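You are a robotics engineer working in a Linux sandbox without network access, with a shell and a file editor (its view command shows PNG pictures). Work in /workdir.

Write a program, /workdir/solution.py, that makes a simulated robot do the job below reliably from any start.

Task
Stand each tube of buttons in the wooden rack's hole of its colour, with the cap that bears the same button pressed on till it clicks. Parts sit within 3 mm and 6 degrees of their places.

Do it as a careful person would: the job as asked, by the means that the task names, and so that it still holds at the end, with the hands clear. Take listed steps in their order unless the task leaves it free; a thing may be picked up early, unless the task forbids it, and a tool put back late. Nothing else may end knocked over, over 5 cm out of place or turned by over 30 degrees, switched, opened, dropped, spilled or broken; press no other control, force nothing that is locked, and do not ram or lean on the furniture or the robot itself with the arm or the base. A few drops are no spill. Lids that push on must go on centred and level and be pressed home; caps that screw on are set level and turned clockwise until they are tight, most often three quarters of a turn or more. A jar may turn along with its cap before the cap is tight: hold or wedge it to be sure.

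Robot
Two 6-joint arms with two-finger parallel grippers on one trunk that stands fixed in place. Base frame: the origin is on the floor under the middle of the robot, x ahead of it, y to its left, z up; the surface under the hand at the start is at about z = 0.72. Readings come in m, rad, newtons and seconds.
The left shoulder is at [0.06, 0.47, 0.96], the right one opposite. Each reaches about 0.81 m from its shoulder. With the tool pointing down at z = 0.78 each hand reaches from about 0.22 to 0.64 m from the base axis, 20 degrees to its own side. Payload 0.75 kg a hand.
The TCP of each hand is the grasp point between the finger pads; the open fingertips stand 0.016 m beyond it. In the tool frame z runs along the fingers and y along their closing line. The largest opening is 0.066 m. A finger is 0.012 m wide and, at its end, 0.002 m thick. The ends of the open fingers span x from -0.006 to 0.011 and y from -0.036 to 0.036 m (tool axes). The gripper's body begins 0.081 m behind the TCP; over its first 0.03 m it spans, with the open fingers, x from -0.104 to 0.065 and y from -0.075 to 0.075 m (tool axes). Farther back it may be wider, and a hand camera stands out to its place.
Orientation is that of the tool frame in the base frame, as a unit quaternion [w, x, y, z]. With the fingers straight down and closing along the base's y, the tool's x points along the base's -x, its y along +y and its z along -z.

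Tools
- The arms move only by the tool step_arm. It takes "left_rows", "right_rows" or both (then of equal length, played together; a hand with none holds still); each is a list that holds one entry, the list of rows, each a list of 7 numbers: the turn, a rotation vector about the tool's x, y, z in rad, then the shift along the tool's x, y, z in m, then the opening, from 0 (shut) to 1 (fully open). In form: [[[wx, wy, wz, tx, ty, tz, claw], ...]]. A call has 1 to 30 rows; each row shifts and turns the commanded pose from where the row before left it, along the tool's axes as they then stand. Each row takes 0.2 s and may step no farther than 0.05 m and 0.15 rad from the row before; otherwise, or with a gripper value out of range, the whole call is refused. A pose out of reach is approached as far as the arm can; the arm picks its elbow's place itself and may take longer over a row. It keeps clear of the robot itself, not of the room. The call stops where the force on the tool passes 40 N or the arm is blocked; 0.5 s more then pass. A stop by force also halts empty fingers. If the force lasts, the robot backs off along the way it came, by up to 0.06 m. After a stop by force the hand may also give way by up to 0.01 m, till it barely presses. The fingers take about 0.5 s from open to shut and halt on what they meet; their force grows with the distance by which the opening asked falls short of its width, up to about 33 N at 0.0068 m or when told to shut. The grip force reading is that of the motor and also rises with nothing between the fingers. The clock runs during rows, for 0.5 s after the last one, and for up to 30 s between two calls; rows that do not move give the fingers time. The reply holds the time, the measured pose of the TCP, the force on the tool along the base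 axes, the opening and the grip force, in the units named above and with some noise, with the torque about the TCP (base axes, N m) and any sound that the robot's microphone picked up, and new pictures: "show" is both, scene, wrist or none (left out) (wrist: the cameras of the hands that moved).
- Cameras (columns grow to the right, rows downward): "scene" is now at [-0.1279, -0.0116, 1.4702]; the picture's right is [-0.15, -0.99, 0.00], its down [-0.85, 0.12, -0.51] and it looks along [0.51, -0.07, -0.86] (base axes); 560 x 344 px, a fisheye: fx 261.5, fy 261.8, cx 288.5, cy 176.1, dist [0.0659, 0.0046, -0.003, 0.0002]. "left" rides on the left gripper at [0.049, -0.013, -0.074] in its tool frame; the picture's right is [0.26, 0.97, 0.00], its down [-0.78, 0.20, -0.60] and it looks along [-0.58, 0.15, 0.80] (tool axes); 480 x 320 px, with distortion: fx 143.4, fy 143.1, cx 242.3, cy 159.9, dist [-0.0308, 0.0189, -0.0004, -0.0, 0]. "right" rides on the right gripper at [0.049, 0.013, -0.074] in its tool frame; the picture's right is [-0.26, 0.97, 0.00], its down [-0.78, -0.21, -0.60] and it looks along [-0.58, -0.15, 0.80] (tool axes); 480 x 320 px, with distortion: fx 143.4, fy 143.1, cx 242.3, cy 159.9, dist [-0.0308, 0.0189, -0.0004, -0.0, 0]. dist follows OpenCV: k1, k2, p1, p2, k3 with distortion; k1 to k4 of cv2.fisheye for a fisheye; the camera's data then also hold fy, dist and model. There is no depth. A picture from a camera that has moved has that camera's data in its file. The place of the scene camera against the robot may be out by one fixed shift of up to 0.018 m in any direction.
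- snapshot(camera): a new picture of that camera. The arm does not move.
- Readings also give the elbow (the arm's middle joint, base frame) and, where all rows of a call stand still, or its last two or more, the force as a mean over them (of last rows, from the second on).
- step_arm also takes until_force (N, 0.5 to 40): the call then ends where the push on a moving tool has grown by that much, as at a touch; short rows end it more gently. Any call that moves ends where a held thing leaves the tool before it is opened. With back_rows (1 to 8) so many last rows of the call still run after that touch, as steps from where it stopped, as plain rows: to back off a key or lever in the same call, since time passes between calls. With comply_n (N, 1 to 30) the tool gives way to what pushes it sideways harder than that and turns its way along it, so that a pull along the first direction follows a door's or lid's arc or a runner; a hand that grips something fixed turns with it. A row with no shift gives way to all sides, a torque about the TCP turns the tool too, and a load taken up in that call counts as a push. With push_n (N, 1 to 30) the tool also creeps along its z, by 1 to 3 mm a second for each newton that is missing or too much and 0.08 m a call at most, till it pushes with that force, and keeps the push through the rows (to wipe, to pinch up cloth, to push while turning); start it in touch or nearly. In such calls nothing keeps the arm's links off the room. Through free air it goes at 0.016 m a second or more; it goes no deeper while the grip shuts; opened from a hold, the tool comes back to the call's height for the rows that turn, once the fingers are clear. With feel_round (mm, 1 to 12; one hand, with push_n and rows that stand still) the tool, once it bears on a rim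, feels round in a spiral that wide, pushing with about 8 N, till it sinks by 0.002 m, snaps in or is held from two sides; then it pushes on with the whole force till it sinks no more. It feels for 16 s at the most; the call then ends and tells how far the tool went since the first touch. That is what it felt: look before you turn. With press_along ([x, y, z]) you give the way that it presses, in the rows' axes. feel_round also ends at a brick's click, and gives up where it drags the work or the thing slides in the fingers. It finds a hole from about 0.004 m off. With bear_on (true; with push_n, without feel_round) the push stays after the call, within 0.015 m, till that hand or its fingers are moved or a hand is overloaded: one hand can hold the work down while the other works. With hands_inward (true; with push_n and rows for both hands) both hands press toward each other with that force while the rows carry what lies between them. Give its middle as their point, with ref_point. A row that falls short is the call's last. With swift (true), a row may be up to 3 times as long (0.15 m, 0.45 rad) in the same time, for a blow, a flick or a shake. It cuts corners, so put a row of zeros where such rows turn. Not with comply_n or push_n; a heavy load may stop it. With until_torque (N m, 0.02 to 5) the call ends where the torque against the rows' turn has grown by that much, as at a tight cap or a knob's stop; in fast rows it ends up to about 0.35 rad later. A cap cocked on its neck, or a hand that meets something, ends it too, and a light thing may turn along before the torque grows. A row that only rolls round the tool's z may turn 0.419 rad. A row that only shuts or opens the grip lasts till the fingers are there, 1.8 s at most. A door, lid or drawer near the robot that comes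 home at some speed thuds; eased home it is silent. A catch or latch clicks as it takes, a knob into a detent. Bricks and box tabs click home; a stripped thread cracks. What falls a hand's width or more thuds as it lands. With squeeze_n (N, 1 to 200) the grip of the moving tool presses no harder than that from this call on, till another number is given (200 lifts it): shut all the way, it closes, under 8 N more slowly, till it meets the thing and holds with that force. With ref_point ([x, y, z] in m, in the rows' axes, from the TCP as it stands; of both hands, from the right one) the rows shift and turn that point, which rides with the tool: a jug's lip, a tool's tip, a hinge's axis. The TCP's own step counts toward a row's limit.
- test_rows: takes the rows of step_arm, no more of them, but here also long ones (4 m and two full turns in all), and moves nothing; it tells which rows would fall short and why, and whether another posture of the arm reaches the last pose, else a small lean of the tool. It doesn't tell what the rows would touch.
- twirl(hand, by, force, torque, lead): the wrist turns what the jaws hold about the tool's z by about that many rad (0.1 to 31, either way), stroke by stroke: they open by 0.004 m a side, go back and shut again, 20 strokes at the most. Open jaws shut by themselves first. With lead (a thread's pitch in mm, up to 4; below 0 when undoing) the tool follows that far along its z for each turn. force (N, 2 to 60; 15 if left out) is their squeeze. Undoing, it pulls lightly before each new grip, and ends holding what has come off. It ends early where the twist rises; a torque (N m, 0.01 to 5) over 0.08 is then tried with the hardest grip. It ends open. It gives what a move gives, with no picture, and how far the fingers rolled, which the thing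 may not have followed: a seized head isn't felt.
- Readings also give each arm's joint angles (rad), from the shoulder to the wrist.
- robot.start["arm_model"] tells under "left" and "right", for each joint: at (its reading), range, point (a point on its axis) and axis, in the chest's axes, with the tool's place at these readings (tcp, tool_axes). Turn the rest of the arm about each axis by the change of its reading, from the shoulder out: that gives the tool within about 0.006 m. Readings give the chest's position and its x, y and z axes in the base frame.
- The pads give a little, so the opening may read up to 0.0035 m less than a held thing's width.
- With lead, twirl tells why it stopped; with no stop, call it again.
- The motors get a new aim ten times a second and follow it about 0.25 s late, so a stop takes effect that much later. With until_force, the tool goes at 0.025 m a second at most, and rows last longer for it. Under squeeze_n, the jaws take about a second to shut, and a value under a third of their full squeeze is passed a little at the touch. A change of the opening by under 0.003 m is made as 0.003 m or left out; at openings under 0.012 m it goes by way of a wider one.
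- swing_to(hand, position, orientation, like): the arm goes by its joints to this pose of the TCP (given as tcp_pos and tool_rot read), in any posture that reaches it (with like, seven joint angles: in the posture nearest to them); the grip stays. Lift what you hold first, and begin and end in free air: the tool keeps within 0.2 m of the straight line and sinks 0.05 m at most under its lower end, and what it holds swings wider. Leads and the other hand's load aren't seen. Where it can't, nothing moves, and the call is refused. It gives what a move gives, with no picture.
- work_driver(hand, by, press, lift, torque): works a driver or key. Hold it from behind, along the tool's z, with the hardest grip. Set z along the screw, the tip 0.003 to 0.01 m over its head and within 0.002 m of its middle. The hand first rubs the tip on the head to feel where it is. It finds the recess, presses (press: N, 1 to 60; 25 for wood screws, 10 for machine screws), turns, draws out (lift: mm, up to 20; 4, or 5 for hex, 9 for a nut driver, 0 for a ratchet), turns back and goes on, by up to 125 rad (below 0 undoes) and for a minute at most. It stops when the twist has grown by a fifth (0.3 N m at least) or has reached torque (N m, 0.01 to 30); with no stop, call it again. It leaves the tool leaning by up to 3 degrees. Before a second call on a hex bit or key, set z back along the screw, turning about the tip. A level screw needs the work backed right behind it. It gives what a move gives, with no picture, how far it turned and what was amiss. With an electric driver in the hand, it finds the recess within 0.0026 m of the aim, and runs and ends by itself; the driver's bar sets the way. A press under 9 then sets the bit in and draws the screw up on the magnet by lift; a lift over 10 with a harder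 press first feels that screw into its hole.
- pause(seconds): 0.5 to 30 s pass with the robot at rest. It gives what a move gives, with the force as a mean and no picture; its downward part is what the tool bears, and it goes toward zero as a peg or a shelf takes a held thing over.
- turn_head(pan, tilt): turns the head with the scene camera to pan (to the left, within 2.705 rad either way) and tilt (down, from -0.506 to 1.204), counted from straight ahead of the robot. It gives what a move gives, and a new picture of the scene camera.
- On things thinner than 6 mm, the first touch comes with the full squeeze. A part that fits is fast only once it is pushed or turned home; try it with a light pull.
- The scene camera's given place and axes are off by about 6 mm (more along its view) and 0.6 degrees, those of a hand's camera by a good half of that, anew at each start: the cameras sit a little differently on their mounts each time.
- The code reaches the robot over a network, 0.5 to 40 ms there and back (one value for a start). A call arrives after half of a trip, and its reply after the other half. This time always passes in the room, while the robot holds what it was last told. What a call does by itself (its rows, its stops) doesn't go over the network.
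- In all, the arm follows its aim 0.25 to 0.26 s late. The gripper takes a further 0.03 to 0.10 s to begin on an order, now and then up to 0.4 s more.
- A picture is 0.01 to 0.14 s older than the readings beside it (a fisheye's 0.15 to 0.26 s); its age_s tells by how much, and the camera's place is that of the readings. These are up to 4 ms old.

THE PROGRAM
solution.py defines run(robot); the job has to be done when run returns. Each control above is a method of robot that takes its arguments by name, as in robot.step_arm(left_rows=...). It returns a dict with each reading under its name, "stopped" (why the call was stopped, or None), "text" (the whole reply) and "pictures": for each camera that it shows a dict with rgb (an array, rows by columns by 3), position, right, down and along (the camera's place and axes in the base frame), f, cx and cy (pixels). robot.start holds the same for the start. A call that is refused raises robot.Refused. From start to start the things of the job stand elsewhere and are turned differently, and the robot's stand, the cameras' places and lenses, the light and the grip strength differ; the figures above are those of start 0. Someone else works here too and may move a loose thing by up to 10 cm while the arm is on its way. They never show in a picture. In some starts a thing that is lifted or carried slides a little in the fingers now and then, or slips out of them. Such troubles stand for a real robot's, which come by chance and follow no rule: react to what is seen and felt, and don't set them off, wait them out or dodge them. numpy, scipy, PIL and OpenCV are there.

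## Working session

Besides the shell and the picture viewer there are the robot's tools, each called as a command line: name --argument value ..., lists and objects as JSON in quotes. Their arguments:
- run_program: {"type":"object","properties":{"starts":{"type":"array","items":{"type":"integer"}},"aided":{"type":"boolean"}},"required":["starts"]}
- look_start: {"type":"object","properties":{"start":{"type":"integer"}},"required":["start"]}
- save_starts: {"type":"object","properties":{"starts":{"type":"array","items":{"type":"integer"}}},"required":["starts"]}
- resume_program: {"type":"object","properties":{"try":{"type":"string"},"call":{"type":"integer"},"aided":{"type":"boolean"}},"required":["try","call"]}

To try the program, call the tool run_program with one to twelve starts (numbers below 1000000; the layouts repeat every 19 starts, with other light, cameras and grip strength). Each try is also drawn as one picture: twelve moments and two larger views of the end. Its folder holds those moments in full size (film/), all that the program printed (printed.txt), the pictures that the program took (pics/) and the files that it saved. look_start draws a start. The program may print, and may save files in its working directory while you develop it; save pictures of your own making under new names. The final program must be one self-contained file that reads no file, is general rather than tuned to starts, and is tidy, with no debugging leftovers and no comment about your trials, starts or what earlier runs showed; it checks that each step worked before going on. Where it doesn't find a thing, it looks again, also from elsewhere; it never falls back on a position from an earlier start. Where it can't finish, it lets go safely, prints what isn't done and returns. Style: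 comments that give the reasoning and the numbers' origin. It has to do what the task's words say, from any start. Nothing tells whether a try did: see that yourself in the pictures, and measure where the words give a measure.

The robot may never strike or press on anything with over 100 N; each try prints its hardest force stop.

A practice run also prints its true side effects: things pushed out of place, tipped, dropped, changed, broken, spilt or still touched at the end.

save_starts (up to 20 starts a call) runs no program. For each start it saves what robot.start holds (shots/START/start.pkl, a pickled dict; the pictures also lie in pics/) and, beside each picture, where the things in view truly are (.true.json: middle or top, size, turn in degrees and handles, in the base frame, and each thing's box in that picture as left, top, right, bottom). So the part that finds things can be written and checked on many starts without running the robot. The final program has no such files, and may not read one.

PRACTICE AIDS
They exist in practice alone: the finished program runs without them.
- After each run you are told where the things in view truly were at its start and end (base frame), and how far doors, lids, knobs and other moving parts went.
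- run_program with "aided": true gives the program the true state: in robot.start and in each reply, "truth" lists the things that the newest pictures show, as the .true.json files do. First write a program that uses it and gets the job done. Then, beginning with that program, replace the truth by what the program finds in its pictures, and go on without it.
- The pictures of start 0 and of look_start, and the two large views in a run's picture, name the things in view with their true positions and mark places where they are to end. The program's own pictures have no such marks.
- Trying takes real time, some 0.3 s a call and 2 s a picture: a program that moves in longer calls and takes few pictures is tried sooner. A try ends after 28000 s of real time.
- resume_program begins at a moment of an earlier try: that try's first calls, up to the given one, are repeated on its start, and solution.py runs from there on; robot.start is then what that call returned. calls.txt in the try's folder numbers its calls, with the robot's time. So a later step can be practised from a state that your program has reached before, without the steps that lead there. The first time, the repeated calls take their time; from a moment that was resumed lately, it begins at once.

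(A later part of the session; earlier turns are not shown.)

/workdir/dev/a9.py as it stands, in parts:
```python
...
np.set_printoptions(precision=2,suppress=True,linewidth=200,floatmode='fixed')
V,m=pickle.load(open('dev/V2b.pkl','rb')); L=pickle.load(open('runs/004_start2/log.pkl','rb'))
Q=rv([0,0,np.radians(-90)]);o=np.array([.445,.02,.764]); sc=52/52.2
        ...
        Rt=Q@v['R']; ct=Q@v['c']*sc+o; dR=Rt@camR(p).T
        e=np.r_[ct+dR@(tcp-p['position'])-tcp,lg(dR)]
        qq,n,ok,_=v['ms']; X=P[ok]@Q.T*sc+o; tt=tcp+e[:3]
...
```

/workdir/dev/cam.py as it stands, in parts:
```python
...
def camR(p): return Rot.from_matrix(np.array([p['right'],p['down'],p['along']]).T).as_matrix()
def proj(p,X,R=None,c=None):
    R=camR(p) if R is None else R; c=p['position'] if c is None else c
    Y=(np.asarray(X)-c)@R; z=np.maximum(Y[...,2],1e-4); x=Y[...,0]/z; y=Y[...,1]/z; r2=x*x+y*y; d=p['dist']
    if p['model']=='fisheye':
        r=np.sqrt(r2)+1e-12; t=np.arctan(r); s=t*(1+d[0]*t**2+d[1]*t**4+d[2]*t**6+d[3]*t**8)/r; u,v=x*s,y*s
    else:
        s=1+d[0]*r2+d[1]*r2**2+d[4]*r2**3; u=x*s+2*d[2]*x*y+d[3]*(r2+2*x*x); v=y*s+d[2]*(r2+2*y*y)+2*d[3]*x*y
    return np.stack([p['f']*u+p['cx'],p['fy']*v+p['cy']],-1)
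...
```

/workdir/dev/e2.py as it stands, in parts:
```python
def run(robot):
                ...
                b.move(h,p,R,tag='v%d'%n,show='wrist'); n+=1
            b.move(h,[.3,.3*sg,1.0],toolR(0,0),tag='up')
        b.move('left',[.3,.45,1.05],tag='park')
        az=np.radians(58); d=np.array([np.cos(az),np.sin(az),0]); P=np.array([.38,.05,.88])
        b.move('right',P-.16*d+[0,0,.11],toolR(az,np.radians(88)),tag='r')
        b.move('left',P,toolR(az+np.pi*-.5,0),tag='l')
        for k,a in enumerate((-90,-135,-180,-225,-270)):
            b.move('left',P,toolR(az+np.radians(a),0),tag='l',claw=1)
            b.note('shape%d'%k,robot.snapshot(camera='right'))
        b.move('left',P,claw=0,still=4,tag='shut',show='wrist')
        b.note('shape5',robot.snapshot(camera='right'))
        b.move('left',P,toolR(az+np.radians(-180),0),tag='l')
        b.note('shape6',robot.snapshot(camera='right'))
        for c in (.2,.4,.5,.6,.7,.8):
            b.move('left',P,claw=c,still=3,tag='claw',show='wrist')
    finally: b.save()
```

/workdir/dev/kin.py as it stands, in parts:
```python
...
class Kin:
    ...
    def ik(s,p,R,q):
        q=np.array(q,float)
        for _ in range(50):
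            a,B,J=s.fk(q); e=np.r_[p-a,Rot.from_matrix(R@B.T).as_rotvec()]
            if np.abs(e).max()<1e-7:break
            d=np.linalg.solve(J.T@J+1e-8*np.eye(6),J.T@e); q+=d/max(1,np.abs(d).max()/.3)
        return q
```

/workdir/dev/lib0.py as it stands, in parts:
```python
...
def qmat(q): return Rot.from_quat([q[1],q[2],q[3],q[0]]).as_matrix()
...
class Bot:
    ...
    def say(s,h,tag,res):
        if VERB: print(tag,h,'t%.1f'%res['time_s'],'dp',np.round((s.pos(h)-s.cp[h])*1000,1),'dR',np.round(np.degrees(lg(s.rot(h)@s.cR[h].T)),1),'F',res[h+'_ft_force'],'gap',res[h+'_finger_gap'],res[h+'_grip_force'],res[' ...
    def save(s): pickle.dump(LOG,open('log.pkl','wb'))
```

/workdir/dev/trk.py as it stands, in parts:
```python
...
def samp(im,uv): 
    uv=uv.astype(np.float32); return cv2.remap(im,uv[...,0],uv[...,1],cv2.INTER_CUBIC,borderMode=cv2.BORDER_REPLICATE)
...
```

```bash
cd /workdir; python3 -c "import matplotlib; print(matplotlib.__version__)"; cat > dev/a11.py <<'EOF'
import sys,pickle,glob; sys.path.insert(0,'dev')
from lib0 import *; from kin import Kin
np.set_printoptions(precision=0,suppress=True,linewidth=250,floatmode='fixed')
L=pickle.load(open(sorted(glob.glob('runs/*_start3/log.pkl'))[-1],'rb'))
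seg={};h='left'
for t,r in L[1:]:
    K=Kin(L[0][1],h); q=np.array(r[h+'_joint angles'])[K.k]; qc=K.ik(*r['cmd'][h],q)
    seg.setdefault((h,t),[]).append((q,qc,r[h+'_tcp_pos']))
    if t=='up':h='right'
for (h,t),v in seg.items():
    q,qc,p=[np.array(x) for x in zip(*v)]
    if t in('go','rest'): print(h,t,(p*1e4).tolist())
    if t[0]=='j':
        for j in eval(t[1:]): print(h,len(t),j,'e',' '.join('%3d'%round(x) for x in (qc-q)[:,j]*1e3)); print(' '*(len(h)+len(str(len(t)))+3),'q',' '.join('%3d'%round(x) for x in (q-q[0])[:,j]*1e3))
EOF
python3 dev/a11.py
```

```text
left go [[5175.999999999999, 613.0, 9021.0]]
left rest [[5179.0, 612.0, 9023.0], [5181.0, 611.0, 9024.0], [5182.0, 613.0, 9027.0]]
left 19 0 e  -1   0   1   1   3   2  -1   0  -1  -2  -3  -5  -4  -5  -2  -2  -4  -3  -4  -1  -2  -3  -2  -1   0   1   3   4   3   4   2   2
          q   0   0   0   1   1   3   7   7   7   7   7   7   5   5   1   0   0  -2  -2  -6  -6  -7  -9 -11 -11 -11 -11 -11  -9  -9  -6  -4
left 19 1 e  12  10  12  12  13  13  15  11   6   1  -4  -9 -14 -17 -22 -27 -32 -30 -32 -32 -32 -33 -33 -33 -26 -19 -14  -9  -4   1   4   9
          q   0   7  10  15  19  24  27  36  36  36  36  36  36  34  34  34  34  27  24  19  14  10   5   0  -2  -4  -4  -4  -4  -4  -2  -2
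left 19 2 e  -7  -4  -1   2   1   1  -1   2  -1   3   3   0  -3  -1  -2  -5  -1  -4  -3  -3  -4  -5  -7  -4  -1   2   5   8  11   7   8   7
          q   0   0   0   0   4   7  12  12  12   5   2   2   2  -3  -5  -5 -12 -12 -16 -19 -21 -23 -24 -30 -30 -30 -30 -30 -30 -23 -21 -17
left 19 3 e   1  -4  -7   7   3   1   5   8   4   1   3  -4   2   3  -2  -2   0  -3  -2  -5  -3   5   2  -7  -2   3   1   0  -2   1   4   2
          q   0   8  14   3  10  15  14  14  15  15  10  14   5   1   3   0  -5  -5  -9  -9 -14 -25 -25 -19 -21 -23 -18 -14  -9  -9  -9  -4
left 19 4 e   5  -1   1   0   3   4   6   2  -3 -11 -14  -7 -10 -13  -5  -3  -8  -7 -10 -10  -2  -5  -5  -4   0  -4  -8  -3  -7  -2   1   0
          q   0   9  10  14  14  16  17  24  26  31  31  21  21  21  10   5   7   3   3   0 -11 -11 -14 -18 -19 -12  -5  -7   0  -2  -2   2
left 19 5 e  -1   3   8  -6  -3  -2  -4  -3  -6   0  -2  -1  -4  -7  -3  -3  -6  -5  -1  -1  -4  -7  -8   5  -1   2   5   8  -1   0  -1   2
          q   0  -1  -3  14  14  16  21  23  23  14  13   9   9   9   2  -1  -1  -5 -12 -15 -15 -15 -17 -33 -24 -24 -24 -24 -12 -10  -6  -6
left 4 1 e   9  14   8  12  10  11  13  14   8   3  -2  -7 -12 -17 -22 -27 -29 -34 -32 -35 -33 -35 -31 -33 -26 -21 -16 -11  -6  -1   4   9
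         q   0   0  11  12  19  23  26  30  31  31  31  31  31  31  31  31  28  28  21  19  12   9   0  -3  -5  -5  -5  -5  -5  -5  -5  -5
left 4 2 e   5   8   6   4   7   8   4   7   4   1   0  -2   2   5   3  -1  -3  -4   0  -1  -1  -2   0   3   6   9   8  11   4   7   8   6
         q   0   0   5  10  10  12  19  19  19  19  17  16   9   3   2   3   2   0  -7  -9 -12 -14 -19 -25 -25 -25 -21 -21 -11 -11  -9  -4
left 7 0 e   1   0   1   2   3   4   1   2   1   0  -1  -3  -2  -3  -4  -3  -2  -3  -2  -3  -1  -3  -4  -1   0   1   3   2   1   1   0   2
         q   0   2   2   2   3   3   7   7   7   7   7   7   5   5   5   3   0   0  -2  -2  -5  -5  -5  -9  -9  -9  -9  -7  -5  -4  -2  -2
left 7 3 e   1   4   0   3  -1   2   5   0  -5   4   3   0  -5   3   0  -3  -8  -1  -4  -7   4   6   3  -3   2   5   1   4   7  11   6   5
         q   0   0   7   7  14  14  14  22  24  12  10  10  12   1   1   1   3  -7  -7  -7 -21 -26 -26 -23 -25 -25 -18 -18 -18 -19 -11  -7
left 7 4 e   2   3   6  -7  -2  -6  -3   0  -3  -6  -9  -5  -8 -11  -7 -10  -8  -9 -12 -10 -13 -12  -8 -11  -8  -4  -4  -1   2   3   4   0
         q   0   2   2  18  16  23  23  23  23  23  23  16  16  16   9   9   4   2   2  -3  -3  -7 -14 -14 -14 -15 -12 -12 -12 -10  -8  -1
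left 7 5 e  -5  -2   1   6  -3   0   3   6   3   0  -3  -1  -4  -7  -3  -6  -6  -5  -8  -8 -11 -10  -8 -11  -8  -5  -2   1   4   2   5  -3
         q   0   0   0  -2  10  10  10  10  10  10  10   5   5   5  -2  -2  -5  -9  -9 -12 -12 -16 -21 -21 -21 -21 -21 -21 -21 -16 -16  -5
right go [[5209.0, -630.0, 9025.0]]
right rest [[5210.0, -629.0, 9021.0], [5211.0, -627.0000000000001, 9022.0], [5211.0, -625.0, 9023.0]]
right 19 0 e   3   2   0   2   3   2   1   0  -1  -2  -3  -2  -2  -3  -2  -2  -1  -3  -2  -1   1   0  -2  -3   0   2   1   0   1   2   3   4
           q   0   2   5   5   5   7   9  11  11  11  11   9   7   7   5   4   2   2   0  -2  -5  -5  -5  -5  -7  -7  -5  -3  -3  -3  -2  -2
right 19 1 e   3   6   4   2   4   7   3   0  -5 -10 -15 -20 -25 -30 -35 -39 -38 -35 -34 -32 -34 -36 -35 -35 -28 -23 -18 -13  -8  -3   2   5
           q   0   2   9  16  19  21  30  38  38  38  38  38  38  38  38  37  31  23  17  10   7   4  -2  -7  -9  -9  -9  -9  -9  -9  -9  -7
right 19 2 e   6   7  10  13  14   7  10  11   8   7   4   6   3   4   2   1   0  -3  -4  -2  -3  -3  -2  -4   1   2   5   8  10  11  10  13
           q   0   2   2   2   4  14  14  16  16  14  14   9   9   5   4   2   0   0  -2  -7  -9 -12 -16 -17 -19 -17 -17 -17 -16 -14 -10 -10
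right 19 3 e  10   6  12   7   6   9  11   8  12   8   6   5   4   8   3   3   6   8   8   5  -1  -1   0   0   7   1  16  14   8  10  13   5
           q   0   7   4  12  16  16  17  23  16  17  16  14  12   5   7   4  -2  -7 -10 -10  -7 -10 -14 -17 -21 -12 -24 -19 -10  -9  -9   2
right 19 4 e  -9  -4  -5 -12  -9   1  -5 -11 -10 -11  -7 -16  -8  -9 -12 -10  -8  -7  -5  -6  -9  -7 -10 -11  -3   0  -1  -1  -3  -9  -6  -5
           q   0  -2   2  12  12   5  14  23  19  17  10  16   5   3   3  -2  -7 -11 -16 -18 -18 -23 -23 -25 -30 -30 -26 -23 -18  -9  -9  -7
right 19 5 e  -5  -4  -8  -5  -2   1  -8  -5 -11  -6  -9 -12  -1  -2  -1  -3  -6  -7 -10  -1   1  -2  -3  -6  -3   2 -13 -10  -8  -5  -4  -3
           q   0   2   9   9   9   9  21  21  24  16  16  16   2   0  -4  -5  -5  -7  -7 -19 -24 -24 -26 -26 -26 -28 -10 -10  -9  -9  -7  -5Traceback (most recent call last):
  File "<string>", line 1, in <module>
    import matplotlib; print(matplotlib.__version__)
    ^^^^^^^^^^^^^^^^^
ModuleNotFoundError: No module named 'matplotlib'
```

```bash
cd /workdir; cat > dev/a12.py <<'EOF'
import sys,pickle; sys.path.insert(0,'dev')
from lib0 import *; from cam import *
rows=[]
for s,h in((0,'left'),(4,'left'),(7,'right'),(11,'right')):
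    r=pickle.load(open(f'shots/{s}/start.pkl','rb')); p=r['pictures'][h]; R=qmat(r[h+'_tool_rot']); o=np.array(r[h+'_tcp_pos']); row=[]
    for sg in(-1,1):
        X=np.array([[x,sg*y,.016] for x in(-.004,.005) for y in(.033,.035)]); uv=proj(p,o+X@R.T); u,v=np.int32(uv.mean(0))
        im=cv2.resize((255*(p['rgb'][v-20:v+30,u-25:u+25,::-1]/255.)**.7).astype(np.uint8),None,fx=8,fy=8,interpolation=cv2.INTER_CUBIC)
        for a in uv: cv2.circle(im,tuple(np.int32((a-[u-25,v-20]+.5)*8)),2,(0,0,255),-1)
        row.append(im)
    rows.append(np.hstack(row))
cv2.imwrite('view/a.png',np.vstack([np.hstack(rows[:2]),np.hstack(rows[2:])]))
EOF
python3 dev/a12.py
```

```text
(no output)
```

View /workdir/view/a.png

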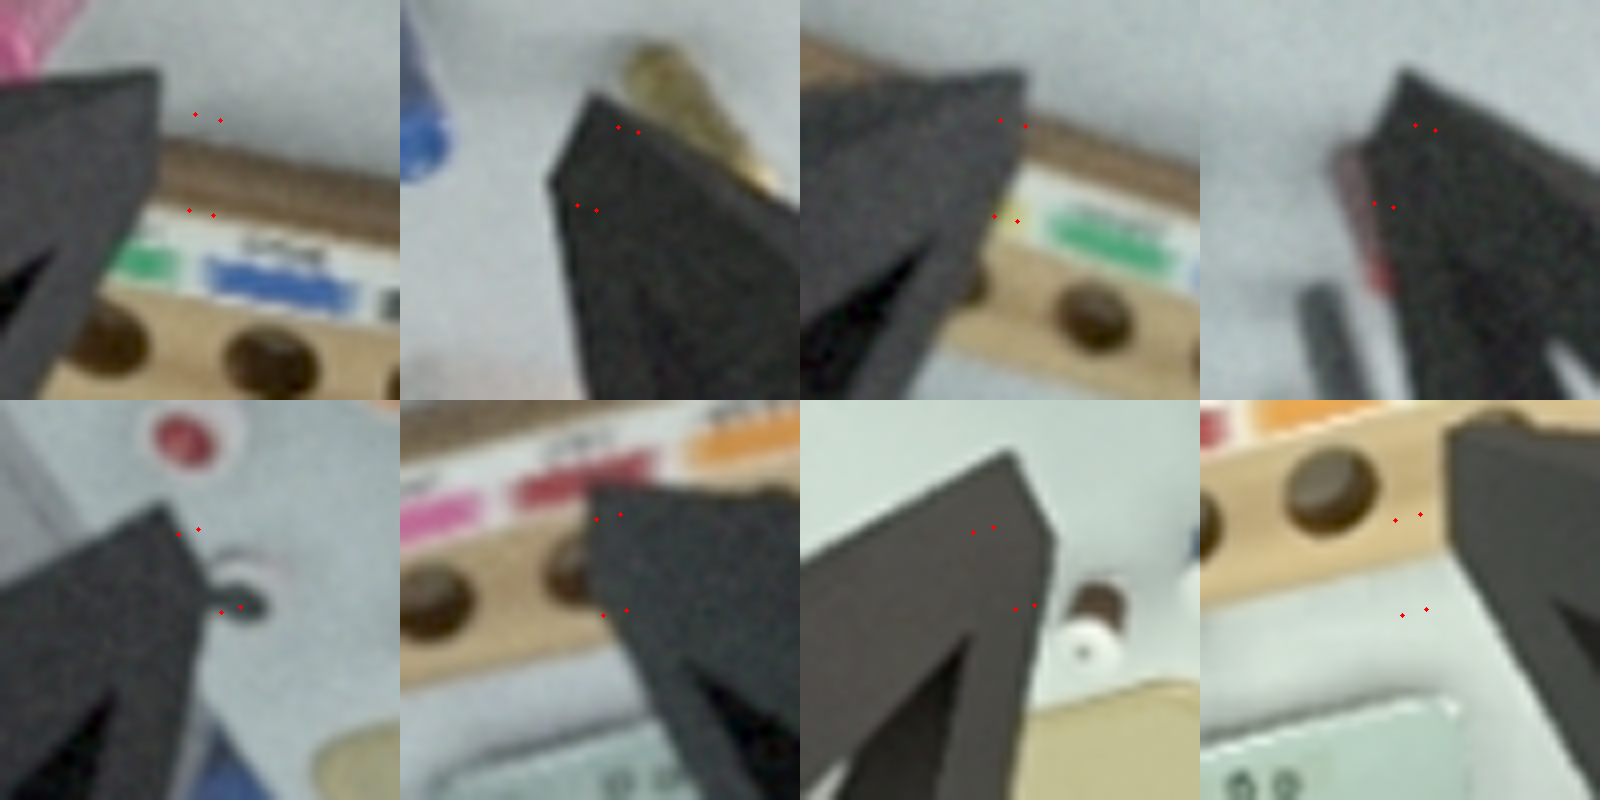

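```bash
cd /workdir; cat > dev/a13.py <<'EOF'
import sys,pickle; sys.path.insert(0,'dev')
from lib0 import *; from cam import *; from trk import samp
from scipy.optimize import least_squares
np.set_printoptions(precision=2,suppress=True,linewidth=200,floatmode='fixed')
D=[]
for s in range(19):
    r=pickle.load(open(f'shots/{s}/start.pkl','rb'))
    for h in('left','right'): D.append((s,h,r))
L=pickle.load(open('runs/004_start2/log.pkl','rb'))
D+=[(2,'left',r) for t,r in L if t=='claw']
# per finger (near, far): vertices A',A,B,B' as x,y(beyond the gap)
V=np.array([[[.012,.003],[.008,.0],[-.002,0],[-.006,0]]]*2); Z=np.array([.004,.016,.016,0.])
def pts(V,h,g):
    P=[];T=[]
    for k in(0,1):
        sg=(-1 if h=='left' else 1)*(1,-1)[k]; X=np.c_[V[k,:,0],sg*(g+V[k,:,1]),Z]
        for i in range(3):
            for t in np.linspace(.2,.85,6): P.append(X[i]+t*(X[i+1]-X[i]));T.append((X[i+1]-X[i])*sg)
    return np.array(P),np.array(T)
def setup(h,r):
    p=r['pictures'][h]; R=qmat(r[h+'_tool_rot']); o=np.array(r[h+'_tcp_pos'])
    return p,R.T@camR(p),R.T@(p['position']-o),r[h+'_finger_gap']/2
def nrm(p,P,T,R,c):
    uv=proj(p,P,R,c); t=proj(p,P+T*.01,R,c)-uv; t/=np.linalg.norm(t,axis=1)[:,None]; return uv,np.c_[-t[:,1],t[:,0]]
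E=[]
for s,h,r in D:
    p,R,c,g=setup(h,r); P,T=pts(V,h,g); uv,n=nrm(p,P,T,R,c); im=np.log(cv2.GaussianBlur(p['rgb'].max(2).astype(np.float32),(0,0),1)+10)
    G=np.stack(np.meshgrid(*[np.arange(-10,11)*.001]*3),-1).reshape(-1,3); u=proj(p,P[None]-G[:,None],R,c)
    sc=np.clip(samp(im,u+2*n)-samp(im,u-2*n),-.6,.6).sum(1); E.append(G[sc.argmax()])
E=np.array(E); key=sorted(set((s,h) for s,h,r in D)); idx=[key.index((s,h)) for s,h,r in D]; E=np.array([E[idx.index(i)] for i in range(len(key))])
for Lw in(4,3,2,1.5,1.5):
    M=[]
    for (s,h,r),i in zip(D,idx):
        p,R,c,g=setup(h,r); P,T=pts(V,h,g); uv,n=nrm(p,P,T,R,c+E[i]); ss=np.arange(-Lw-1,Lw+1.01,.1)
        f=samp(p['rgb'].max(2).astype(np.float32),uv[:,None]+ss[None,:,None]*n[:,None]); gr=f[:,15:]-f[:,:-15]; k=gr.argmax(1)
        M.append((p,R,c,g,uv+(ss[k]+.75)[:,None]*n,n,gr.max(1)>15))
    def F(x):
        W=x[:16].reshape(2,4,2)*1e-3; e=x[16:].reshape(-1,3)*1e-3
        return np.concatenate([((proj(p,pts(W,d[1],g)[0],R,c+e[i])-q)*n).sum(1)[ok] for (p,R,c,g,q,n,ok),i,d in zip(M,idx,D)]+[e.ravel()*30,e.mean(0)*1e3,(W-V).ravel()*100])
    s=least_squares(F,np.r_[V.ravel(),E.ravel()]*1e3,loss='soft_l1',f_scale=.3,max_nfev=8); V=s.x[:16].reshape(2,4,2)*1e-3; E=s.x[16:].reshape(-1,3)*1e-3
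print(V*1e3,np.median(np.abs(s.fun)),E.mean(0)*1e3,E.std(0)*1e3,np.abs(E).max(0)*1e3)
for k,e in list(zip(key,E))[:8]: print(k,e*1e3)
EOF
time python3 dev/a13.py
```

```text
[[[11.28  6.35]
  [ 8.99  0.57]
  [-1.32  0.41]
  [-7.12  2.05]]

 [[11.12  4.95]
  [ 8.70 -0.60]
  [-1.31 -0.58]
  [-6.54  0.62]]] 0.14572687920454724 [ 0.00  0.76 -0.64] [3.70 2.19 3.93] [ 8.65  5.66 11.06]
(0, 'left') [0.09 3.97 1.01]
(0, 'right') [-1.17  1.95 -0.47]
(1, 'left') [ 2.47 -2.83  0.32]
(1, 'right') [ 2.40  0.89 -5.24]
(2, 'left') [ 4.42  0.81 -0.43]
(2, 'right') [-0.10  1.72 -2.05]
(3, 'left') [ 4.12  0.08 -4.44]
(3, 'right') [-3.61 -1.86  1.09]
real	0m55.504s
user	0m58.317s
sys	0m0.346s
```

```bash
cd /workdir; mkdir -p src; cat > src/10_base.py <<'EOF'
import cv2
import numpy as np
from scipy.optimize import linear_sum_assignment
from scipy.spatial.transform import Rotation

# ------------------------------------------------------------------ the things
# Sizes in metres, measured on the things themselves.
TABLE = 0.72
RACK_HALF = np.array([0.190, 0.042])
RACK_TOP = TABLE + 0.044
HOLE_U = (np.arange(7) - 3) * 0.052     # along the rack, from its middle
HOLE_V = 0.0098                         # across it, away from the label
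HOLE_R = 0.0163
TUBE_R, TUBE_H = 0.015, 0.080
CAP_R, CAP_H = 0.0185, 0.016
COLOURS = ("black", "blue", "green", "yellow", "orange", "red", "pink")
UP = np.array([0.0, 0.0, 1.0])


class Trouble(Exception):
    """A step did not work out; the message says what was seen or felt."""


# -------------------------------------------------------------------- geometry
def rot(v):
    """Rotation matrix of a rotation vector."""
    return cv2.Rodrigues(np.array(v, float))[0]


def rotvec(R):
    return Rotation.from_matrix(R).as_rotvec()


def unit(v):
    return v / (np.linalg.norm(v, axis=-1, keepdims=True) + 1e-12)


def norm(v):
    return float(np.linalg.norm(v))


def at(xy, z):
    return np.array([xy[0], xy[1], z])


def tool_axes(heading, lean):
    """Fingers down, leaning towards `heading`, closing level; the camera is behind."""
    return rot([0, 0, heading]) @ rot([0, -lean, 0]) @ np.diag([-1.0, 1.0, -1.0])


def slopes(f, n):
    """Value and Jacobian of f at the origin of n variables."""
    f0 = f(np.zeros(n))
    return f0, np.array([(f(e) - f0) / 1e-6 for e in np.eye(n) * 1e-6]).T


def sample(image, uv, how=cv2.INTER_LINEAR):
    uv = uv.astype(np.float32)
    return cv2.remap(image, uv[..., 0], uv[..., 1], how, borderMode=cv2.BORDER_REPLICATE)


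class View:
    """A picture, its lens, and the place `c` and axes `R` it was taken from."""

    def __init__(self, picture):
        self.lens = picture
        self.rgb = picture["rgb"].astype(np.float32)
        self.c = np.array(picture["position"], float)
        axes = np.array([picture["right"], picture["down"], picture["along"]]).T
        self.R = Rotation.from_matrix(axes).as_matrix()
        self.free = np.ones(self.rgb.shape[:2], bool)   # pixels that the robot does not hide

    def pixels(self, Y):
        """Pixels of points in the camera's axes; far outside for those out of sight."""
        p, d = self.lens, self.lens["dist"]
        z = np.maximum(Y[..., 2], 1e-4)
        x, y = np.clip(Y[..., 0] / z, -20, 20), np.clip(Y[..., 1] / z, -20, 20)
        r2 = x * x + y * y + 1e-12
        if p["model"] == "fisheye":
            t = np.arctan(np.sqrt(r2))
            t2 = t * t
            s = t * (1 + t2 * (d[0] + t2 * (d[1] + t2 * (d[2] + t2 * d[3])))) / np.sqrt(r2)
            u, v = x * s, y * s
        else:
            k = np.minimum(r2, 5.0)     # the polynomial holds only as far as the corners
            s = 1 + k * (d[0] + k * (d[1] + k * d[4]))
            u = x * s + 2 * d[2] * x * y + d[3] * (r2 + 2 * x * x)
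            v = y * s + 2 * d[3] * x * y + d[2] * (r2 + 2 * y * y)
        return np.stack([p["f"] * u + p["cx"], p["fy"] * v + p["cy"]], -1)

    def project(self, X):
        return self.pixels((X - self.c) @ self.R)

    def sees(self, uv, border=3):
        h, w = self.free.shape
        u, v = uv[..., 0], uv[..., 1]
        inside = (u > border) & (u < w - 1 - border) & (v > border) & (v < h - 1 - border)
        return inside & self.free[np.clip(v + .5, 0, h - 1).astype(int), np.clip(u + .5, 0, w - 1).astype(int)]

    def hide(self, X, margin=3):
        """Mark the outline of a convex body with corners X as hidden."""
        Y = (X - self.c) @ self.R
        if Y[:, 2].max() < 0.005:
            return
        Y[:, 2] = np.maximum(Y[:, 2], 0.005)
        hull = cv2.convexHull(np.int32(np.clip(self.pixels(Y), -4000, 4000)))
        mask = np.zeros(self.free.shape, np.uint8)
        cv2.fillConvexPoly(mask, hull, 1)
        if margin:
            cv2.polylines(mask, [hull], True, 1, 2 * margin)
        self.free &= mask == 0


def find_edges(view, uv, n, reach, level):
    """Strongest rise of `level(colours)` along the normals n, within `reach` pixels of uv.

    Gives the edge points, their contrast and whether they lie inside the stretch searched."""
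    s = np.arange(-reach - 1, reach + 1.01, 0.25)
    line = uv[:, None] + s[:, None] * n[:, None]
    side = (n[:, ::-1] * [1, -1])[:, None]
    f = level(sum(sample(view.rgb, line + k * side, cv2.INTER_CUBIC) for k in (-1, 0, 1)) / 3)
    rise, s = f[:, 6:] - f[:, :-6], s[3:-3]     # over 1.5 pixels, about the lens's blur
    k = np.clip((rise * np.exp(-0.5 * (s / (1.5 * reach)) ** 2)).argmax(1), 1, len(s) - 2)
    a, b, c = (rise[np.arange(len(k)), k + j] for j in (-1, 0, 1))
    d = s[k] + 0.25 * np.clip(0.5 * (a - c) / np.minimum(a - 2 * b + c, -1e-6), -1, 1)
    return uv + d[:, None] * n, b, np.abs(d) < reach


def normals(project, X, T, N):
    """Pixels of outline points X with tangents T, the picture's normals on the side of N,
    and how many pixels a millimetre along N makes."""
    uv = project(X)
    t = unit(project(X + 1e-4 * T) - uv)
    n = t[:, ::-1] * [1, -1]
    scale = ((project(X + 1e-4 * N) - uv) * n).sum(1) * 10
    return uv, n * np.sign(scale)[:, None], np.abs(scale)


def robust_fit(misses, y, prior, soft, noise):
    """Gauss-Newton on pixel misses (Cauchy, `soft` pixels) with a zero-mean prior (information).

    Gives the parameters, the information that the pixels alone hold, and the misses."""
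    for _ in range(3):
        r, J = slopes(lambda e: misses(y + e), len(y))
        w = 1 / (1 + (r / soft) ** 2) / noise ** 2
        info = J.T @ (J * w[:, None])
        y = y - np.linalg.solve(info + prior, J.T @ (w * r) + prior @ y)
    return y, info, misses(y)
EOF
cat > src/20_arm.py <<'EOF'


# --------------------------------------------------------------------- an arm
JOINTS = [0, 1, 3, 4, 5, 6]     # the third of the seven readings is not a joint
OPEN = 0.066
WRIST = 0.2                     # from the wrist's centre to the TCP


class Arm:
    """Kinematics of one arm, and moves to true poses that allow for the joints' friction."""

    def __init__(self, job, side):
        start = job.robot.start
        model, chest = start["arm_model"][side], np.array(start["chest position"])
        self.job, self.side = job, side
        self.zero = np.array(model["at"])[JOINTS]
        self.range = np.array(model["range"])[JOINTS]
        self.points = np.array(model["point"])[JOINTS] + chest
        self.axes = unit(np.array(model["axis"])[JOINTS])
        self.tcp = np.array(model["tcp"]) + chest
        self.tool = Rotation.from_matrix(np.array(model["tool_axes"]).T).as_matrix()
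        self.shoulder = self.points[1]
        self.sign = np.sign(self.shoulder[1])
        view = View(start["pictures"][side])
        self.eye = self.tool.T @ (view.c - self.tcp), self.tool.T @ view.R
        # Its errors in the job's calibration: 6 joint zeros, the foot's shift and turn,
        # the camera's shift and turn on its mount.
        first = 3 if side == "left" else 21
        self.errors = slice(first, first + 18)
        self.q = self.zero.copy()
        self.aim = self.zero.copy()         # the joint angles last commanded
        self.sent = self.tcp, self.tool     # the same as a pose, which the rows go on from
        self.gap = self.opening = OPEN
        self.force = np.zeros(3)
        # How far the aim must lead each joint to turn it down or up (rad), learnt as it moves.
        self.lead = np.array([[-3, 3], [-32, 11], [-6, 7], [-4, 4], [-8, 1], [-5, 5]]) * 1e-3

    def chain(self, q):
        """TCP, tool axes and Jacobian of the flawless arm."""
        R, t, axes, points = np.eye(3), np.zeros(3), [], []
        for axis, point, turn in zip(self.axes, self.points, q - self.zero):
            axes.append(R @ axis)
            points.append(R @ point + t)
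            R = R @ rot(axis * turn)
            t = points[-1] - R @ point
        p = R @ self.tcp + t
        self.joints = np.array(points)
        return p, R @ self.tool, np.vstack([np.cross(axes, p - self.joints).T, np.transpose(axes)])

    def true(self, q, e=None):
        e = self.job.state[self.errors] if e is None else e
        p, R, J = self.chain(q + e[:6])
        Q = rot(e[9:12])
        return self.shoulder + Q @ (p - self.shoulder) + e[6:9], Q @ R, J

    def pose(self):
        return self.true(self.q)[:2]

    def camera(self, q, e):
        p, R, _ = self.true(q, e)
        return p + R @ (self.eye[0] + e[12:15]), R @ rot(e[15:18]) @ self.eye[1]

    def solve(self, p, R, q):
        """Joint readings near q that truly give this pose, or None."""
        q = q.copy()
        for _ in range(40):
            here, axes, J = self.true(q)
            miss = np.r_[p - here, rotvec(R @ axes.T)]
            if np.abs(miss).max() < 2e-5:
                return q
            step = np.linalg.solve(J.T @ J + 1e-6 * np.eye(6), J.T @ miss)
            q += step / max(1.0, np.abs(step).max() / 0.3)
        return None

    def read(self, reply):
        """Take in the readings; the TCP's are finer than the joints', so it corrects them."""
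        q = np.array(reply[self.side + "_joint angles"])[JOINTS]
        p, _, J = self.chain(q)
        self.q = q + np.linalg.pinv(J[:3]) @ (reply[self.side + "_tcp_pos"] - p)
        self.gap = reply[self.side + "_finger_gap"]
        self.force = np.array(reply[self.side + "_ft_force"])

    def bearing(self, p):
        return np.arctan2(p[1] - self.shoulder[1], p[0] - self.shoulder[0])

    def load(self, q):
        """Factors on the leads: the shoulder's friction grows with the weight's lever."""
        p = self.chain(q)[0]
        lever = norm((0.7 * self.joints[4] + 0.3 * p - self.shoulder)[:2]) / 0.56
        factors = np.ones((6, 2))
        factors[1, 0] = lever ** 1.3
        return factors

    def aims(self, path):
        """Aims that drag the joints along a path: each leads its joint in the way it turns."""
        out, was = [], self.q.copy()
        self.way = np.zeros(6)
        for q in path:
            turning = np.abs(q - was) > 0.0012      # less than this the joints do not resolve
            self.way[turning] = np.sign(q - was)[turning]
            was[turning] = q[turning]
            lead = self.lead * self.load(q)
            out.append(was + lead.mean(1) + self.way * (lead[:, 1] - lead[:, 0]) / 2)
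        return out

    def send(self, aims, **options):
        """Command these joint angles, one to a row, split where a row would be too long."""
        rows, claw = [], float(self.opening / OPEN)
        for aim in aims:
            (p0, R0), (p1, R1) = self.sent, self.chain(aim)[:2]
            turn = rotvec(R0.T @ R1)
            n = int(max(norm(p1 - p0) / 0.048, norm(turn) / 0.145)) + 1
            rows += [[*(turn / n).tolist(), *((R0 @ rot(turn * k / n)).T @ (p1 - p0) / n).tolist(), claw]
                     for k in range(n)]
            self.sent, self.aim = (p1, R1), aim
        for k in range(0, len(rows), 30):
            reply = self.job.call("step_arm", **{self.side + "_rows": [rows[k:k + 30]]}, **options)
            if reply["stopped"]:
                raise Trouble(f"the {self.side} arm was stopped: {reply['stopped']}")
        return reply

    def path(self, poses, step):
        """Joint angles along straight lines through the poses, `step` metres apart."""
        (p0, R0), q, out = self.pose(), self.q, []
        for p1, R1 in poses:
            turn = rotvec(R1 @ R0.T)
            n = int(max(norm(p1 - p0) / step, norm(turn) / (4 * step))) + 1
            for k in np.arange(1, n + 1) / n:
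                q = self.solve(p0 + k * (p1 - p0), rot(k * turn) @ R0, q)
                if q is None:
                    raise Trouble(f"the {self.side} arm cannot reach {np.round(p1, 3)}")
                out.append(q)
            p0, R0 = p1, R1
        return out

    def move(self, *poses, step=0.03, free=True):
        """Go through the poses, easing into the last one so that the arm does not overshoot."""
        path = self.path(poses, step)
        before = path[-2] if len(path) > 1 else self.q
        if step > 0.008:
            path[-1:] = [before + k * (path[-1] - before) for k in (0.6, 0.9, 1.0)]
        start = self.q
        reply = self.send(self.aims(path))
        if free:
            turned = (path[-1] - before) * self.way > 0.003
            for j in np.nonzero(turned & (np.abs(self.q - start) > 0.008))[0]:
                k = int(self.way[j] > 0)
                self.lead[j, k] += 0.3 * ((self.aim - self.q)[j] / self.load(self.q)[j, k] - self.lead[j, k])
        return reply

    def settle(self, p, R, point=np.zeros(3), across=0.0008, upright=0.002):
        """Correct till `point` (in the tool's axes) is where the pose puts it, within tolerances."""
        for _ in range(6):
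            here, axes = self.pose()
            miss = p + R @ point - here - axes @ point
            if norm(miss[:2]) < across and abs(miss[2]) < upright and norm(rotvec(R @ axes.T)) < 0.015:
                return True
            goal = self.solve(p, R, self.q)
            self.send(self.aims([goal]))
        return False

    def grip(self, opening, **options):
        self.opening = opening
        return self.send([self.aim] * 2, **options)
EOF
cat > src/30_rack.py <<'EOF'


# ------------------------------------------------- calibration against the rack
HOLE, PATCH, LABEL, RIM, STRIP = range(5)
# Blur moves each kind of edge by a part of a pixel, most where a thin white strip makes it.
EDGE_BIAS = np.array([-0.36, -0.12, -0.44, -0.11, -0.65])


def rack_outline():
    """Points on the edges of the rack's top, normals to their lighter side, and their kinds."""
    rows = []

    def line(a, b, n, kind, count):
        z = 0.0 if kind == RIM else 0.00055     # the label's thickness
        rows.extend((*np.add(a, np.subtract(b, a) * t), z, *n, 0, kind)
                    for t in (np.arange(count) + 0.5) / count)

    for u in HOLE_U:
        for a in np.arange(24) * np.pi / 12:
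            n = np.cos(a), np.sin(a)
            rows.append((u + HOLE_R * n[0], HOLE_V + HOLE_R * n[1], -0.0003, *n, 0, HOLE))
        u += 0.0004
        line((u - 0.018, -0.028), (u + 0.018, -0.028), (0, -1), PATCH, 6)
        line((u - 0.018, -0.0148), (u + 0.018, -0.0148), (0, 1), STRIP, 6)
        for s in (-1, 1):
            line((u + s * 0.0206, -0.025), (u + s * 0.0206, -0.018), (s, 0), PATCH, 3)
    line((-0.18, -0.0132), (0.18, -0.0132), (0, -1), LABEL, 40)
    line((-0.18, -0.0389), (0.18, -0.0389), (0, 1), LABEL, 40)
    line((-0.185, 0.0418), (0.185, 0.0418), (0, 1), RIM, 60)
    for s in (-1, 1):
        line((s * 0.1845, -0.035), (s * 0.1845, -0.016), (-s, 0), LABEL, 5)
        line((s * 0.1893, -0.005), (s * 0.1893, 0.038), (s, 0), RIM, 10)
    rows = np.array(rows)
    return rows[:, :3], rows[:, 3:6], rows[:, 6].astype(int)


RACK_X, RACK_N, RACK_KIND = rack_outline()


def rack_level(colours, kind):
    """Holes differ from wood in red, patches from white in their weakest colour, wood in blue."""
    kind = kind.reshape((-1,) + (1,) * (colours.ndim - 2))
    return np.where(kind == HOLE, colours[..., 0],
                    np.where((kind == PATCH) | (kind == STRIP), colours.min(-1), colours[..., 2]))


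def search_rack(view, c, R, spread):
    """Random search, ever narrower, for the shift and turn of the camera (against the rack,
    with covariance `spread`) at which the rack's edges have most contrast."""
    keep = np.nonzero((RACK_KIND != STRIP) & ((np.arange(len(RACK_KIND)) % 2 == 0) | (RACK_N[:, 1] == 0))
                      & ((RACK_KIND != PATCH) | (RACK_N[:, 1] == 0)))[0]
    X, N = RACK_X[keep].astype(np.float32), RACK_N[keep].astype(np.float32)
    logs = np.log(cv2.GaussianBlur(view.rgb, (0, 0), 1.0) + 12)
    logs = np.stack([logs[..., 0], logs.min(2), logs[..., 2]])
    logs[:, ~view.free] = np.nan
    logs = np.pad(logs, ((0, 0), (1, 1), (1, 1)), constant_values=np.nan)
    layer, top = np.array([0, 1, 2, 2, 1])[RACK_KIND[keep]], np.array(logs.shape[:0:-1]) - 1
    rng, root, best = np.random.default_rng(0), np.linalg.cholesky(spread), np.zeros((1, 6))
    wide = np.sqrt(np.trace(spread[3:, 3:])) > 0.02
    for scale, apart in ((1.2, 0.006), (0.5, 0.005), (0.25, 0.004), (0.12, 0.003), (0.06, 0.002))[::1 if wide else 2]:
        count = (8000 if scale > 1 else 2000) if wide else 400
        y = best[rng.integers(len(best), size=count)] + scale * rng.normal(size=(count, 6)) @ root.T
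        y[:len(best)] = best
        Rs = (Rotation.from_rotvec(y[:, 3:]).as_matrix() @ R).astype(np.float32)
        cs, sides = (c + y[:, None, :3]).astype(np.float32), []
        for s in (apart, -apart):
            uv = np.clip(view.pixels((X + s * N - cs) @ Rs) + 1.5, 0, top).astype(int)
            sides.append(logs[layer, uv[..., 1], uv[..., 0]])
        # An edge counts for a contrast of up to 30 % and against the pose when under 8 %.
        score = np.nansum(np.clip(sides[0] - sides[1], -0.3, 0.3) - 0.08, 1)
        score -= 0.1 * (np.linalg.solve(root, y.T) ** 2).sum(0)
        best = y[np.argsort(-score)[:12]]
    return best[0]


def fit_rack(view, c, R, spread):
    """Shift and turn of the camera against the rack, and their information; None if no match."""
    y = np.r_[search_rack(view, c, R, spread), np.zeros(5)]
    prior = np.eye(11) / 0.2 ** 2       # the five edge biases vary by 0.2 pixels
    prior[:6, :6] = np.linalg.inv(spread)

    def project(X, y):
        return view.pixels((X - c - y[:3]) @ (rot(y[3:6]) @ R))

    for reach in (3, 2, 1.5, 1.2):
        uv, n, scale = normals(lambda X: project(X, y), RACK_X, np.cross(UP, RACK_N), RACK_N)
        # Where a millimetre is under a quarter of a pixel, neighbouring edges run together.
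        k = np.nonzero(view.sees(uv) & (scale > 0.25))[0]
        if len(k) < 40:
            return None
        edge, contrast, near = find_edges(view, uv[k], n[k], reach, lambda f: rack_level(f, RACK_KIND[k]))
        found = near & (contrast > 7)
        expected, k, edge = len(k), k[found], edge[found]
        y, info, r = robust_fit(
            lambda y: ((project(RACK_X[k], y) - edge) * n[k]).sum(1) + (EDGE_BIAS + y[6:])[RACK_KIND[k]],
            y, prior, reach / 4, 0.45)
    good = np.abs(r) < 0.5
    view.match = good.sum(), expected
    if good.sum() < max(35, 0.5 * expected):
        return None
    info = info[:6, :6] - info[:6, 6:] @ np.linalg.solve(info[6:, 6:] + prior[6:, 6:], info[6:, :6])
    return y[:6], info


def fit_fingertips(view, arm, e, spread):
    """The camera's shift and turn on its mount, from the outline of the two fingertips."""
    # Corners of a tip's outline: x, y beyond the finger's inner face, z.
    corners = np.array([[11.2, 5.65, 4], [8.85, 0, 16], [-1.3, -0.1, 16], [-6.8, 1.3, 0]]) * 1e-3
    X, T = [], []
    for s in (-1, 1):
        V = (corners + [0, arm.gap / 2, 0]) * [1, s, 1]
        X += [V[i] + t * (V[i + 1] - V[i]) for i in range(3) for t in np.linspace(0.2, 0.85, 6)]
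        T += [s * (V[i + 1] - V[i]) for i in range(3) for _ in range(6)]
    X, T = np.array(X), np.array(T)

    def project(X, y):
        return view.pixels((X - arm.eye[0] - e[:3] - y[:3]) @ (rot(e[3:] + y[3:]) @ arm.eye[1]))

    uv = project(X, np.zeros(6))
    n = unit(project(X + 0.01 * T, np.zeros(6)) - uv)[:, ::-1] * [-1, 1]
    logs = np.log(cv2.GaussianBlur(view.rgb.max(2), (0, 0), 1.0) + 10)
    shifts = np.stack(np.meshgrid(*[np.arange(-12, 13) * 0.001] * 3), -1).reshape(-1, 3)
    uv = project(X - shifts[:, None], np.zeros(6))
    score = np.clip(sample(logs, uv + 2 * n) - sample(logs, uv - 2 * n), -0.6, 0.6).sum(1)
    y = np.r_[shifts[score.argmax()], 0, 0, 0]
    for reach in (2.5, 1.5):
        edge, contrast, near = find_edges(view, project(X, y), n, reach, lambda f: f.max(-1))
        k = near & (contrast > 12)
        y, info, r = robust_fit(lambda y: ((project(X[k], y) - edge[k]) * n[k]).sum(1),
                                y, np.linalg.inv(spread), reach / 3, 1.0)
    return (y, info) if (np.abs(r) < 0.7).sum() >= 26 else None


def finger_hull(gap, s, grow=0.0):
    """Corners of a finger in the tool's axes: a wedge that widens towards the gripper's body."""
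    sections = ((0.016, -0.002, 0.009, 0.002), (-0.01, -0.009, 0.015, 0.012),
                (-0.035, -0.015, 0.021, 0.019), (-0.062, -0.021, 0.026, 0.024))
    return np.array([[x, s * (gap / 2 + y), z + grow] for z, back, front, thick in sections
                     for x in (back - grow, front + grow) for y in (-grow, thick + grow)])


class Robot:
    """The two arms with their cameras, calibrated against the rack as the work goes on."""

    def __init__(self, robot):
        self.robot = robot
        self.arms = [Arm(self, "left"), Arm(self, "right")]
        # The state is the rack's x, y and heading, then each arm's errors (see Arm). The spreads
        # follow the data sheet: degrees in the wrist, millimetres at the TCP and on the mount.
        arm = [0.015] * 3 + [0.06, 0.06, 0.03] + [0.010] * 3 + [0.006] * 3 + [0.004] * 3 + [0.005] * 3
        self.state = np.zeros(39)
        self.spread = np.diag(np.r_[0.012, 0.012, 0.03, arm, arm] ** 2)
        self.heard = ""

    def call(self, name, **arguments):
        reply = getattr(self.robot, name)(**arguments)
        for arm in self.arms:
            if arm.side + "_joint angles" in reply:
                arm.read(reply)
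        return reply

    def rack(self, state=None):
        x, y, heading = (self.state if state is None else state)[:3]
        return np.array([x, y, RACK_TOP]), rot([0, 0, heading])

    def hole(self, k):
        o, Q = self.rack()
        return o + Q @ [HOLE_U[k], HOLE_V, 0]

    def look(self, arm):
        """A picture from the hand at rest, placed by the calibration, with the fingers masked."""
        view = View(self.call("snapshot", camera=arm.side)["pictures"][arm.side])
        view.arm, view.q, view.gap = arm, arm.q.copy(), arm.gap
        self.place(view)
        for s in (-1, 1):
            view.hide(view.tcp + finger_hull(arm.gap, s, 0.0008) @ view.tool.T, 2)
        return view

    def place(self, view):
        view.c, view.R = view.arm.camera(view.q, self.state[view.arm.errors])
        view.tcp, view.tool, _ = view.arm.true(view.q)

    def absorb(self, miss, which, noise, info):
        """Iterated Kalman update. `miss(state)` is the measured less the predicted value, with
        information `info`, blurred by the covariance `noise`; it depends on the entries `which`."""
        gain = info @ np.linalg.inv(np.eye(len(info)) + noise @ info)
        before, x = self.state, self.state.copy()
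        pick = np.eye(len(x))[:, which]
        for _ in range(3):
            r, J = slopes(lambda e: miss(x + pick @ e), len(which))
            H = -J @ pick.T
            K = self.spread @ H.T @ gain @ np.linalg.inv(np.eye(len(r)) + H @ self.spread @ H.T @ gain)
            x = before + K @ (r + H @ (x - before))
        self.state, self.spread = x, self.spread - K @ H @ self.spread
        self.spread = (self.spread + self.spread.T) / 2

    def see_fingertips(self, view):
        which = np.arange(39)[view.arm.errors][12:]
        e, spread = self.state[which], self.spread[np.ix_(which, which)]
        fit = fit_fingertips(view, view.arm, e, spread)
        if fit is None:
            return False
        y, info = fit
        seen = e + y + np.linalg.pinv(info, 1e-9) @ np.linalg.solve(spread, y)     # less the prior's pull
        self.absorb(lambda x: seen - x[which], which, np.diag([0.0005] * 3 + [0.002] * 3) ** 2, info)
        return True

    def see_rack(self, view):
        """Match the rack in a hand's picture and improve the calibration by it."""
        arm = view.arm
        which = np.r_[0:3, arm.errors]
        pick = np.eye(39)[:, which]

        def camera(state):
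            (c, R), (o, Q) = arm.camera(view.q, state[arm.errors]), self.rack(state)
            return Q.T @ (c - o), Q.T @ R

        def change(a, b):
            return np.r_[a[0] - b[0], rotvec(a[1] @ b[1].T)]

        c, R = camera(self.state)
        H = slopes(lambda e: change(camera(self.state + pick @ e), (c, R)), len(which))[1] @ pick.T
        noise = np.diag([0.0004] * 3 + [0.002] * 3) ** 2        # what the arm's model leaves out
        spread = H @ self.spread @ H.T + noise
        fit = fit_rack(view, c, R, spread)
        if fit is None:
            return False
        y, info = fit
        view.fix = y
        y = y + np.linalg.pinv(info, 1e-9) @ np.linalg.solve(spread, y)
        self.absorb(lambda x: change((c + y[:3], rot(y[3:]) @ R), camera(x)), which, noise, info)
        self.place(view)
        return True
EOF
cat > dev/hook.py <<'EOF'


# ---- development only: record every call ----
import pickle as _pickle, traceback as _tb, sys as _sys
_LOG = []
_OUT = []
def dbg(*a):
    _OUT.append(' '.join(str(np.round(x, 4).tolist()) if isinstance(x, np.ndarray) else ('%.4g' % x if isinstance(x, float) else str(x)) for x in a))
    _OUT[-1] = '[%d] ' % (len(_LOG) - 1) + _OUT[-1]
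class _Rec:
    def __init__(s, r):
        s._r = r; s.start = r.start; s.Refused = r.Refused; s.last = r.start
        _LOG.append(('start', {}, r.start))
    def __getattr__(s, n):
        f = getattr(s._r, n)
        def g(**k):
            try:
                res = f(**k)
            except s.Refused as e:
                _LOG.append((n, k, {'refused': str(e)})); raise
            _LOG.append((n, k, res)); s.last = res
            return res
        return g
_run = run
def run(robot):
    try:
        _run(_Rec(robot))
    except BaseException:
        _OUT.append(_tb.format_exc()); raise
    finally:
        _pickle.dump(_LOG, open('log.pkl', 'wb')); open('dbg.txt', 'w').write('\n'.join(_OUT) + '\n')
EOF
cat > dev/xcommon.py <<'EOF'


def truth(robot):
    return {t['name']: t for t in robot.last.get('truth', [])}
def xcalib(job, arm, T):
    o, Q = job.rack()
    for k, (u, v, z, lean, turn) in enumerate([(.10, -.03, .96, .35, 0), (.04, -.01, .89, .6, 0), (.15, -.03, .89, .1, .7), (.12, -.01, .90, .3, -.5)]):
        p = at(o + Q @ [-arm.sign * u, v, 0], z)
        while norm(p - WRIST * tool_axes(arm.bearing(p) + turn, lean)[:, 2] - arm.shoulder) > .59:
            p[:2] -= .005 * unit(p[:2] - arm.shoulder[:2])
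        R = tool_axes(arm.bearing(p) + turn, lean)
        arm.move((p, R))
        v = job.look(arm)
        f = job.see_fingertips(v) if k < 2 else None
        job.place(v)
        ok = job.see_rack(v)
        dbg('calib', arm.side, f, ok, getattr(v, 'match', None), getattr(v, 'fix', np.zeros(6)) * 1e3, 'miss', (arm.pose()[0] - p) * 1e3)
    dbg(job.state[:3], job.state[arm.errors] * 1e3)
def xstart(robot):
    job = Robot(robot); T = {t['name']: t for t in robot.start['truth']}
    r = T['tube rack']; job.state[:3] = *r['centre'][:2], np.radians(r['yaw']); job.spread[:3, :3] = np.diag([.0005, .0005, .005]) ** 2
    return job, T
def xpark(arm):
    p = np.array([.33, .42 * arm.sign, 1.02]); arm.move((p, tool_axes(arm.bearing(p), 0)))
EOF
cat > dev/e4.py <<'EOF'


def run(robot):
    job, T = xstart(robot); L, Rt = job.arms
    xpark(Rt); xcalib(job, L, T)
    for name, lean in (('blue button tube', .55), ('red button tube', 0), ('green button cap', 0), ('green button cap', .55)):
        c = np.array(T[name]['centre']); R = tool_axes(L.bearing(c), lean)
        g = at(c, .785 if 'tube' in name else .74)
        L.move((at(L.pose()[0], .9), L.pose()[1]), (at(g, .9), R))
        for dz in (.09, .045, .02):
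            L.move((g + dz * UP, R), step=.01); ok = L.settle(g + dz * UP, R); v = job.look(L); s = job.see_rack(v)
            dbg(name, ok, (L.pose()[0] - g - dz * UP) * 1e3, s, getattr(v, 'match', None), getattr(v, 'fix', np.zeros(6)) * 1e3)
    dbg(L.lead * 1e3)
    L.move((at(L.pose()[0], .9), L.pose()[1]))
EOF
cat src/10_base.py src/20_arm.py src/30_rack.py dev/xcommon.py dev/e4.py dev/hook.py > solution.py; python3 -m py_compile solution.py
```

```text
(no output)
```

run_program --starts '[0]' --aided true

```text
start 0: the program ran to its end; ended at 94 s after 96 calls; force stops 0; side effects: none; picture: runs/006_start0/film.png
truly, at the start (base frame, m): tube rack middle [0.555, 0.03, 0.742], turned -92.0 degrees; black button tube middle [0.357, -0.077, 0.76], turned -72.0 degrees; blue button tube middle [0.5, 0.263, 0.76], turned -12.0 degrees; green button tube middle [0.392, 0.215, 0.76], turned 117.0 degrees; yellow button tube middle [0.502, 0.369, 0.76], turned 13.0 degrees; orange button tube middle [0.404, 0.347, 0.76], turned 119.0 degrees; red button tube middle [0.384, 0.145, 0.76], turned -68.0 degrees; pink button tube middle [0.462, 0.066, 0.76], turned -122.0 degrees; black button cap middle [0.483, -0.294, 0.728], turned -72.0 degrees; blue button cap middle [0.414, -0.304, 0.728], turned 63.0 degrees; green button cap middle [0.395, 0.065, 0.728], turned -45.0 degrees; yellow button cap middle [0.433, -0.017, 0.728], turned 105.0 degrees; orange button cap middle [0.472, -0.23, 0.728], turned -162.0 degrees; red button cap middle [0.562, -0.236, 0.728], turned 6.0 degrees; pink button cap middle [0.43, -0.152, 0.728], turned 45.0 degrees; thread spool middle [0.62, -0.21, 0.741], turned -90.0 degrees
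truly, at the end (base frame, m): tube rack middle [0.555, 0.03, 0.742], turned -92.0 degrees; black button tube middle [0.357, -0.077, 0.76], turned -72.0 degrees; blue button tube middle [0.5, 0.263, 0.76], turned -12.0 degrees; green button tube middle [0.392, 0.215, 0.76], turned 117.0 degrees; yellow button tube middle [0.502, 0.369, 0.76], turned 13.0 degrees; orange button tube middle [0.404, 0.347, 0.76], turned 119.0 degrees; red button tube middle [0.384, 0.145, 0.76], turned -68.0 degrees; pink button tube middle [0.462, 0.066, 0.76], turned -122.0 degrees; black button cap middle [0.483, -0.294, 0.728], turned -72.0 degrees; blue button cap middle [0.414, -0.304, 0.728], turned 63.0 degrees; green button cap middle [0.395, 0.065, 0.728], turned -45.0 degrees; yellow button cap middle [0.433, -0.017, 0.728], turned 105.0 degrees; orange button cap middle [0.472, -0.23, 0.728], turned -162.0 degrees; red button cap middle [0.562, -0.236, 0.728], turned 6.0 degrees; pink button cap middle [0.43, -0.152, 0.728], turned 45.0 degrees; shirt button tub lid middle [0.73, 0.11, 0.759], turned -82.0 degrees
```

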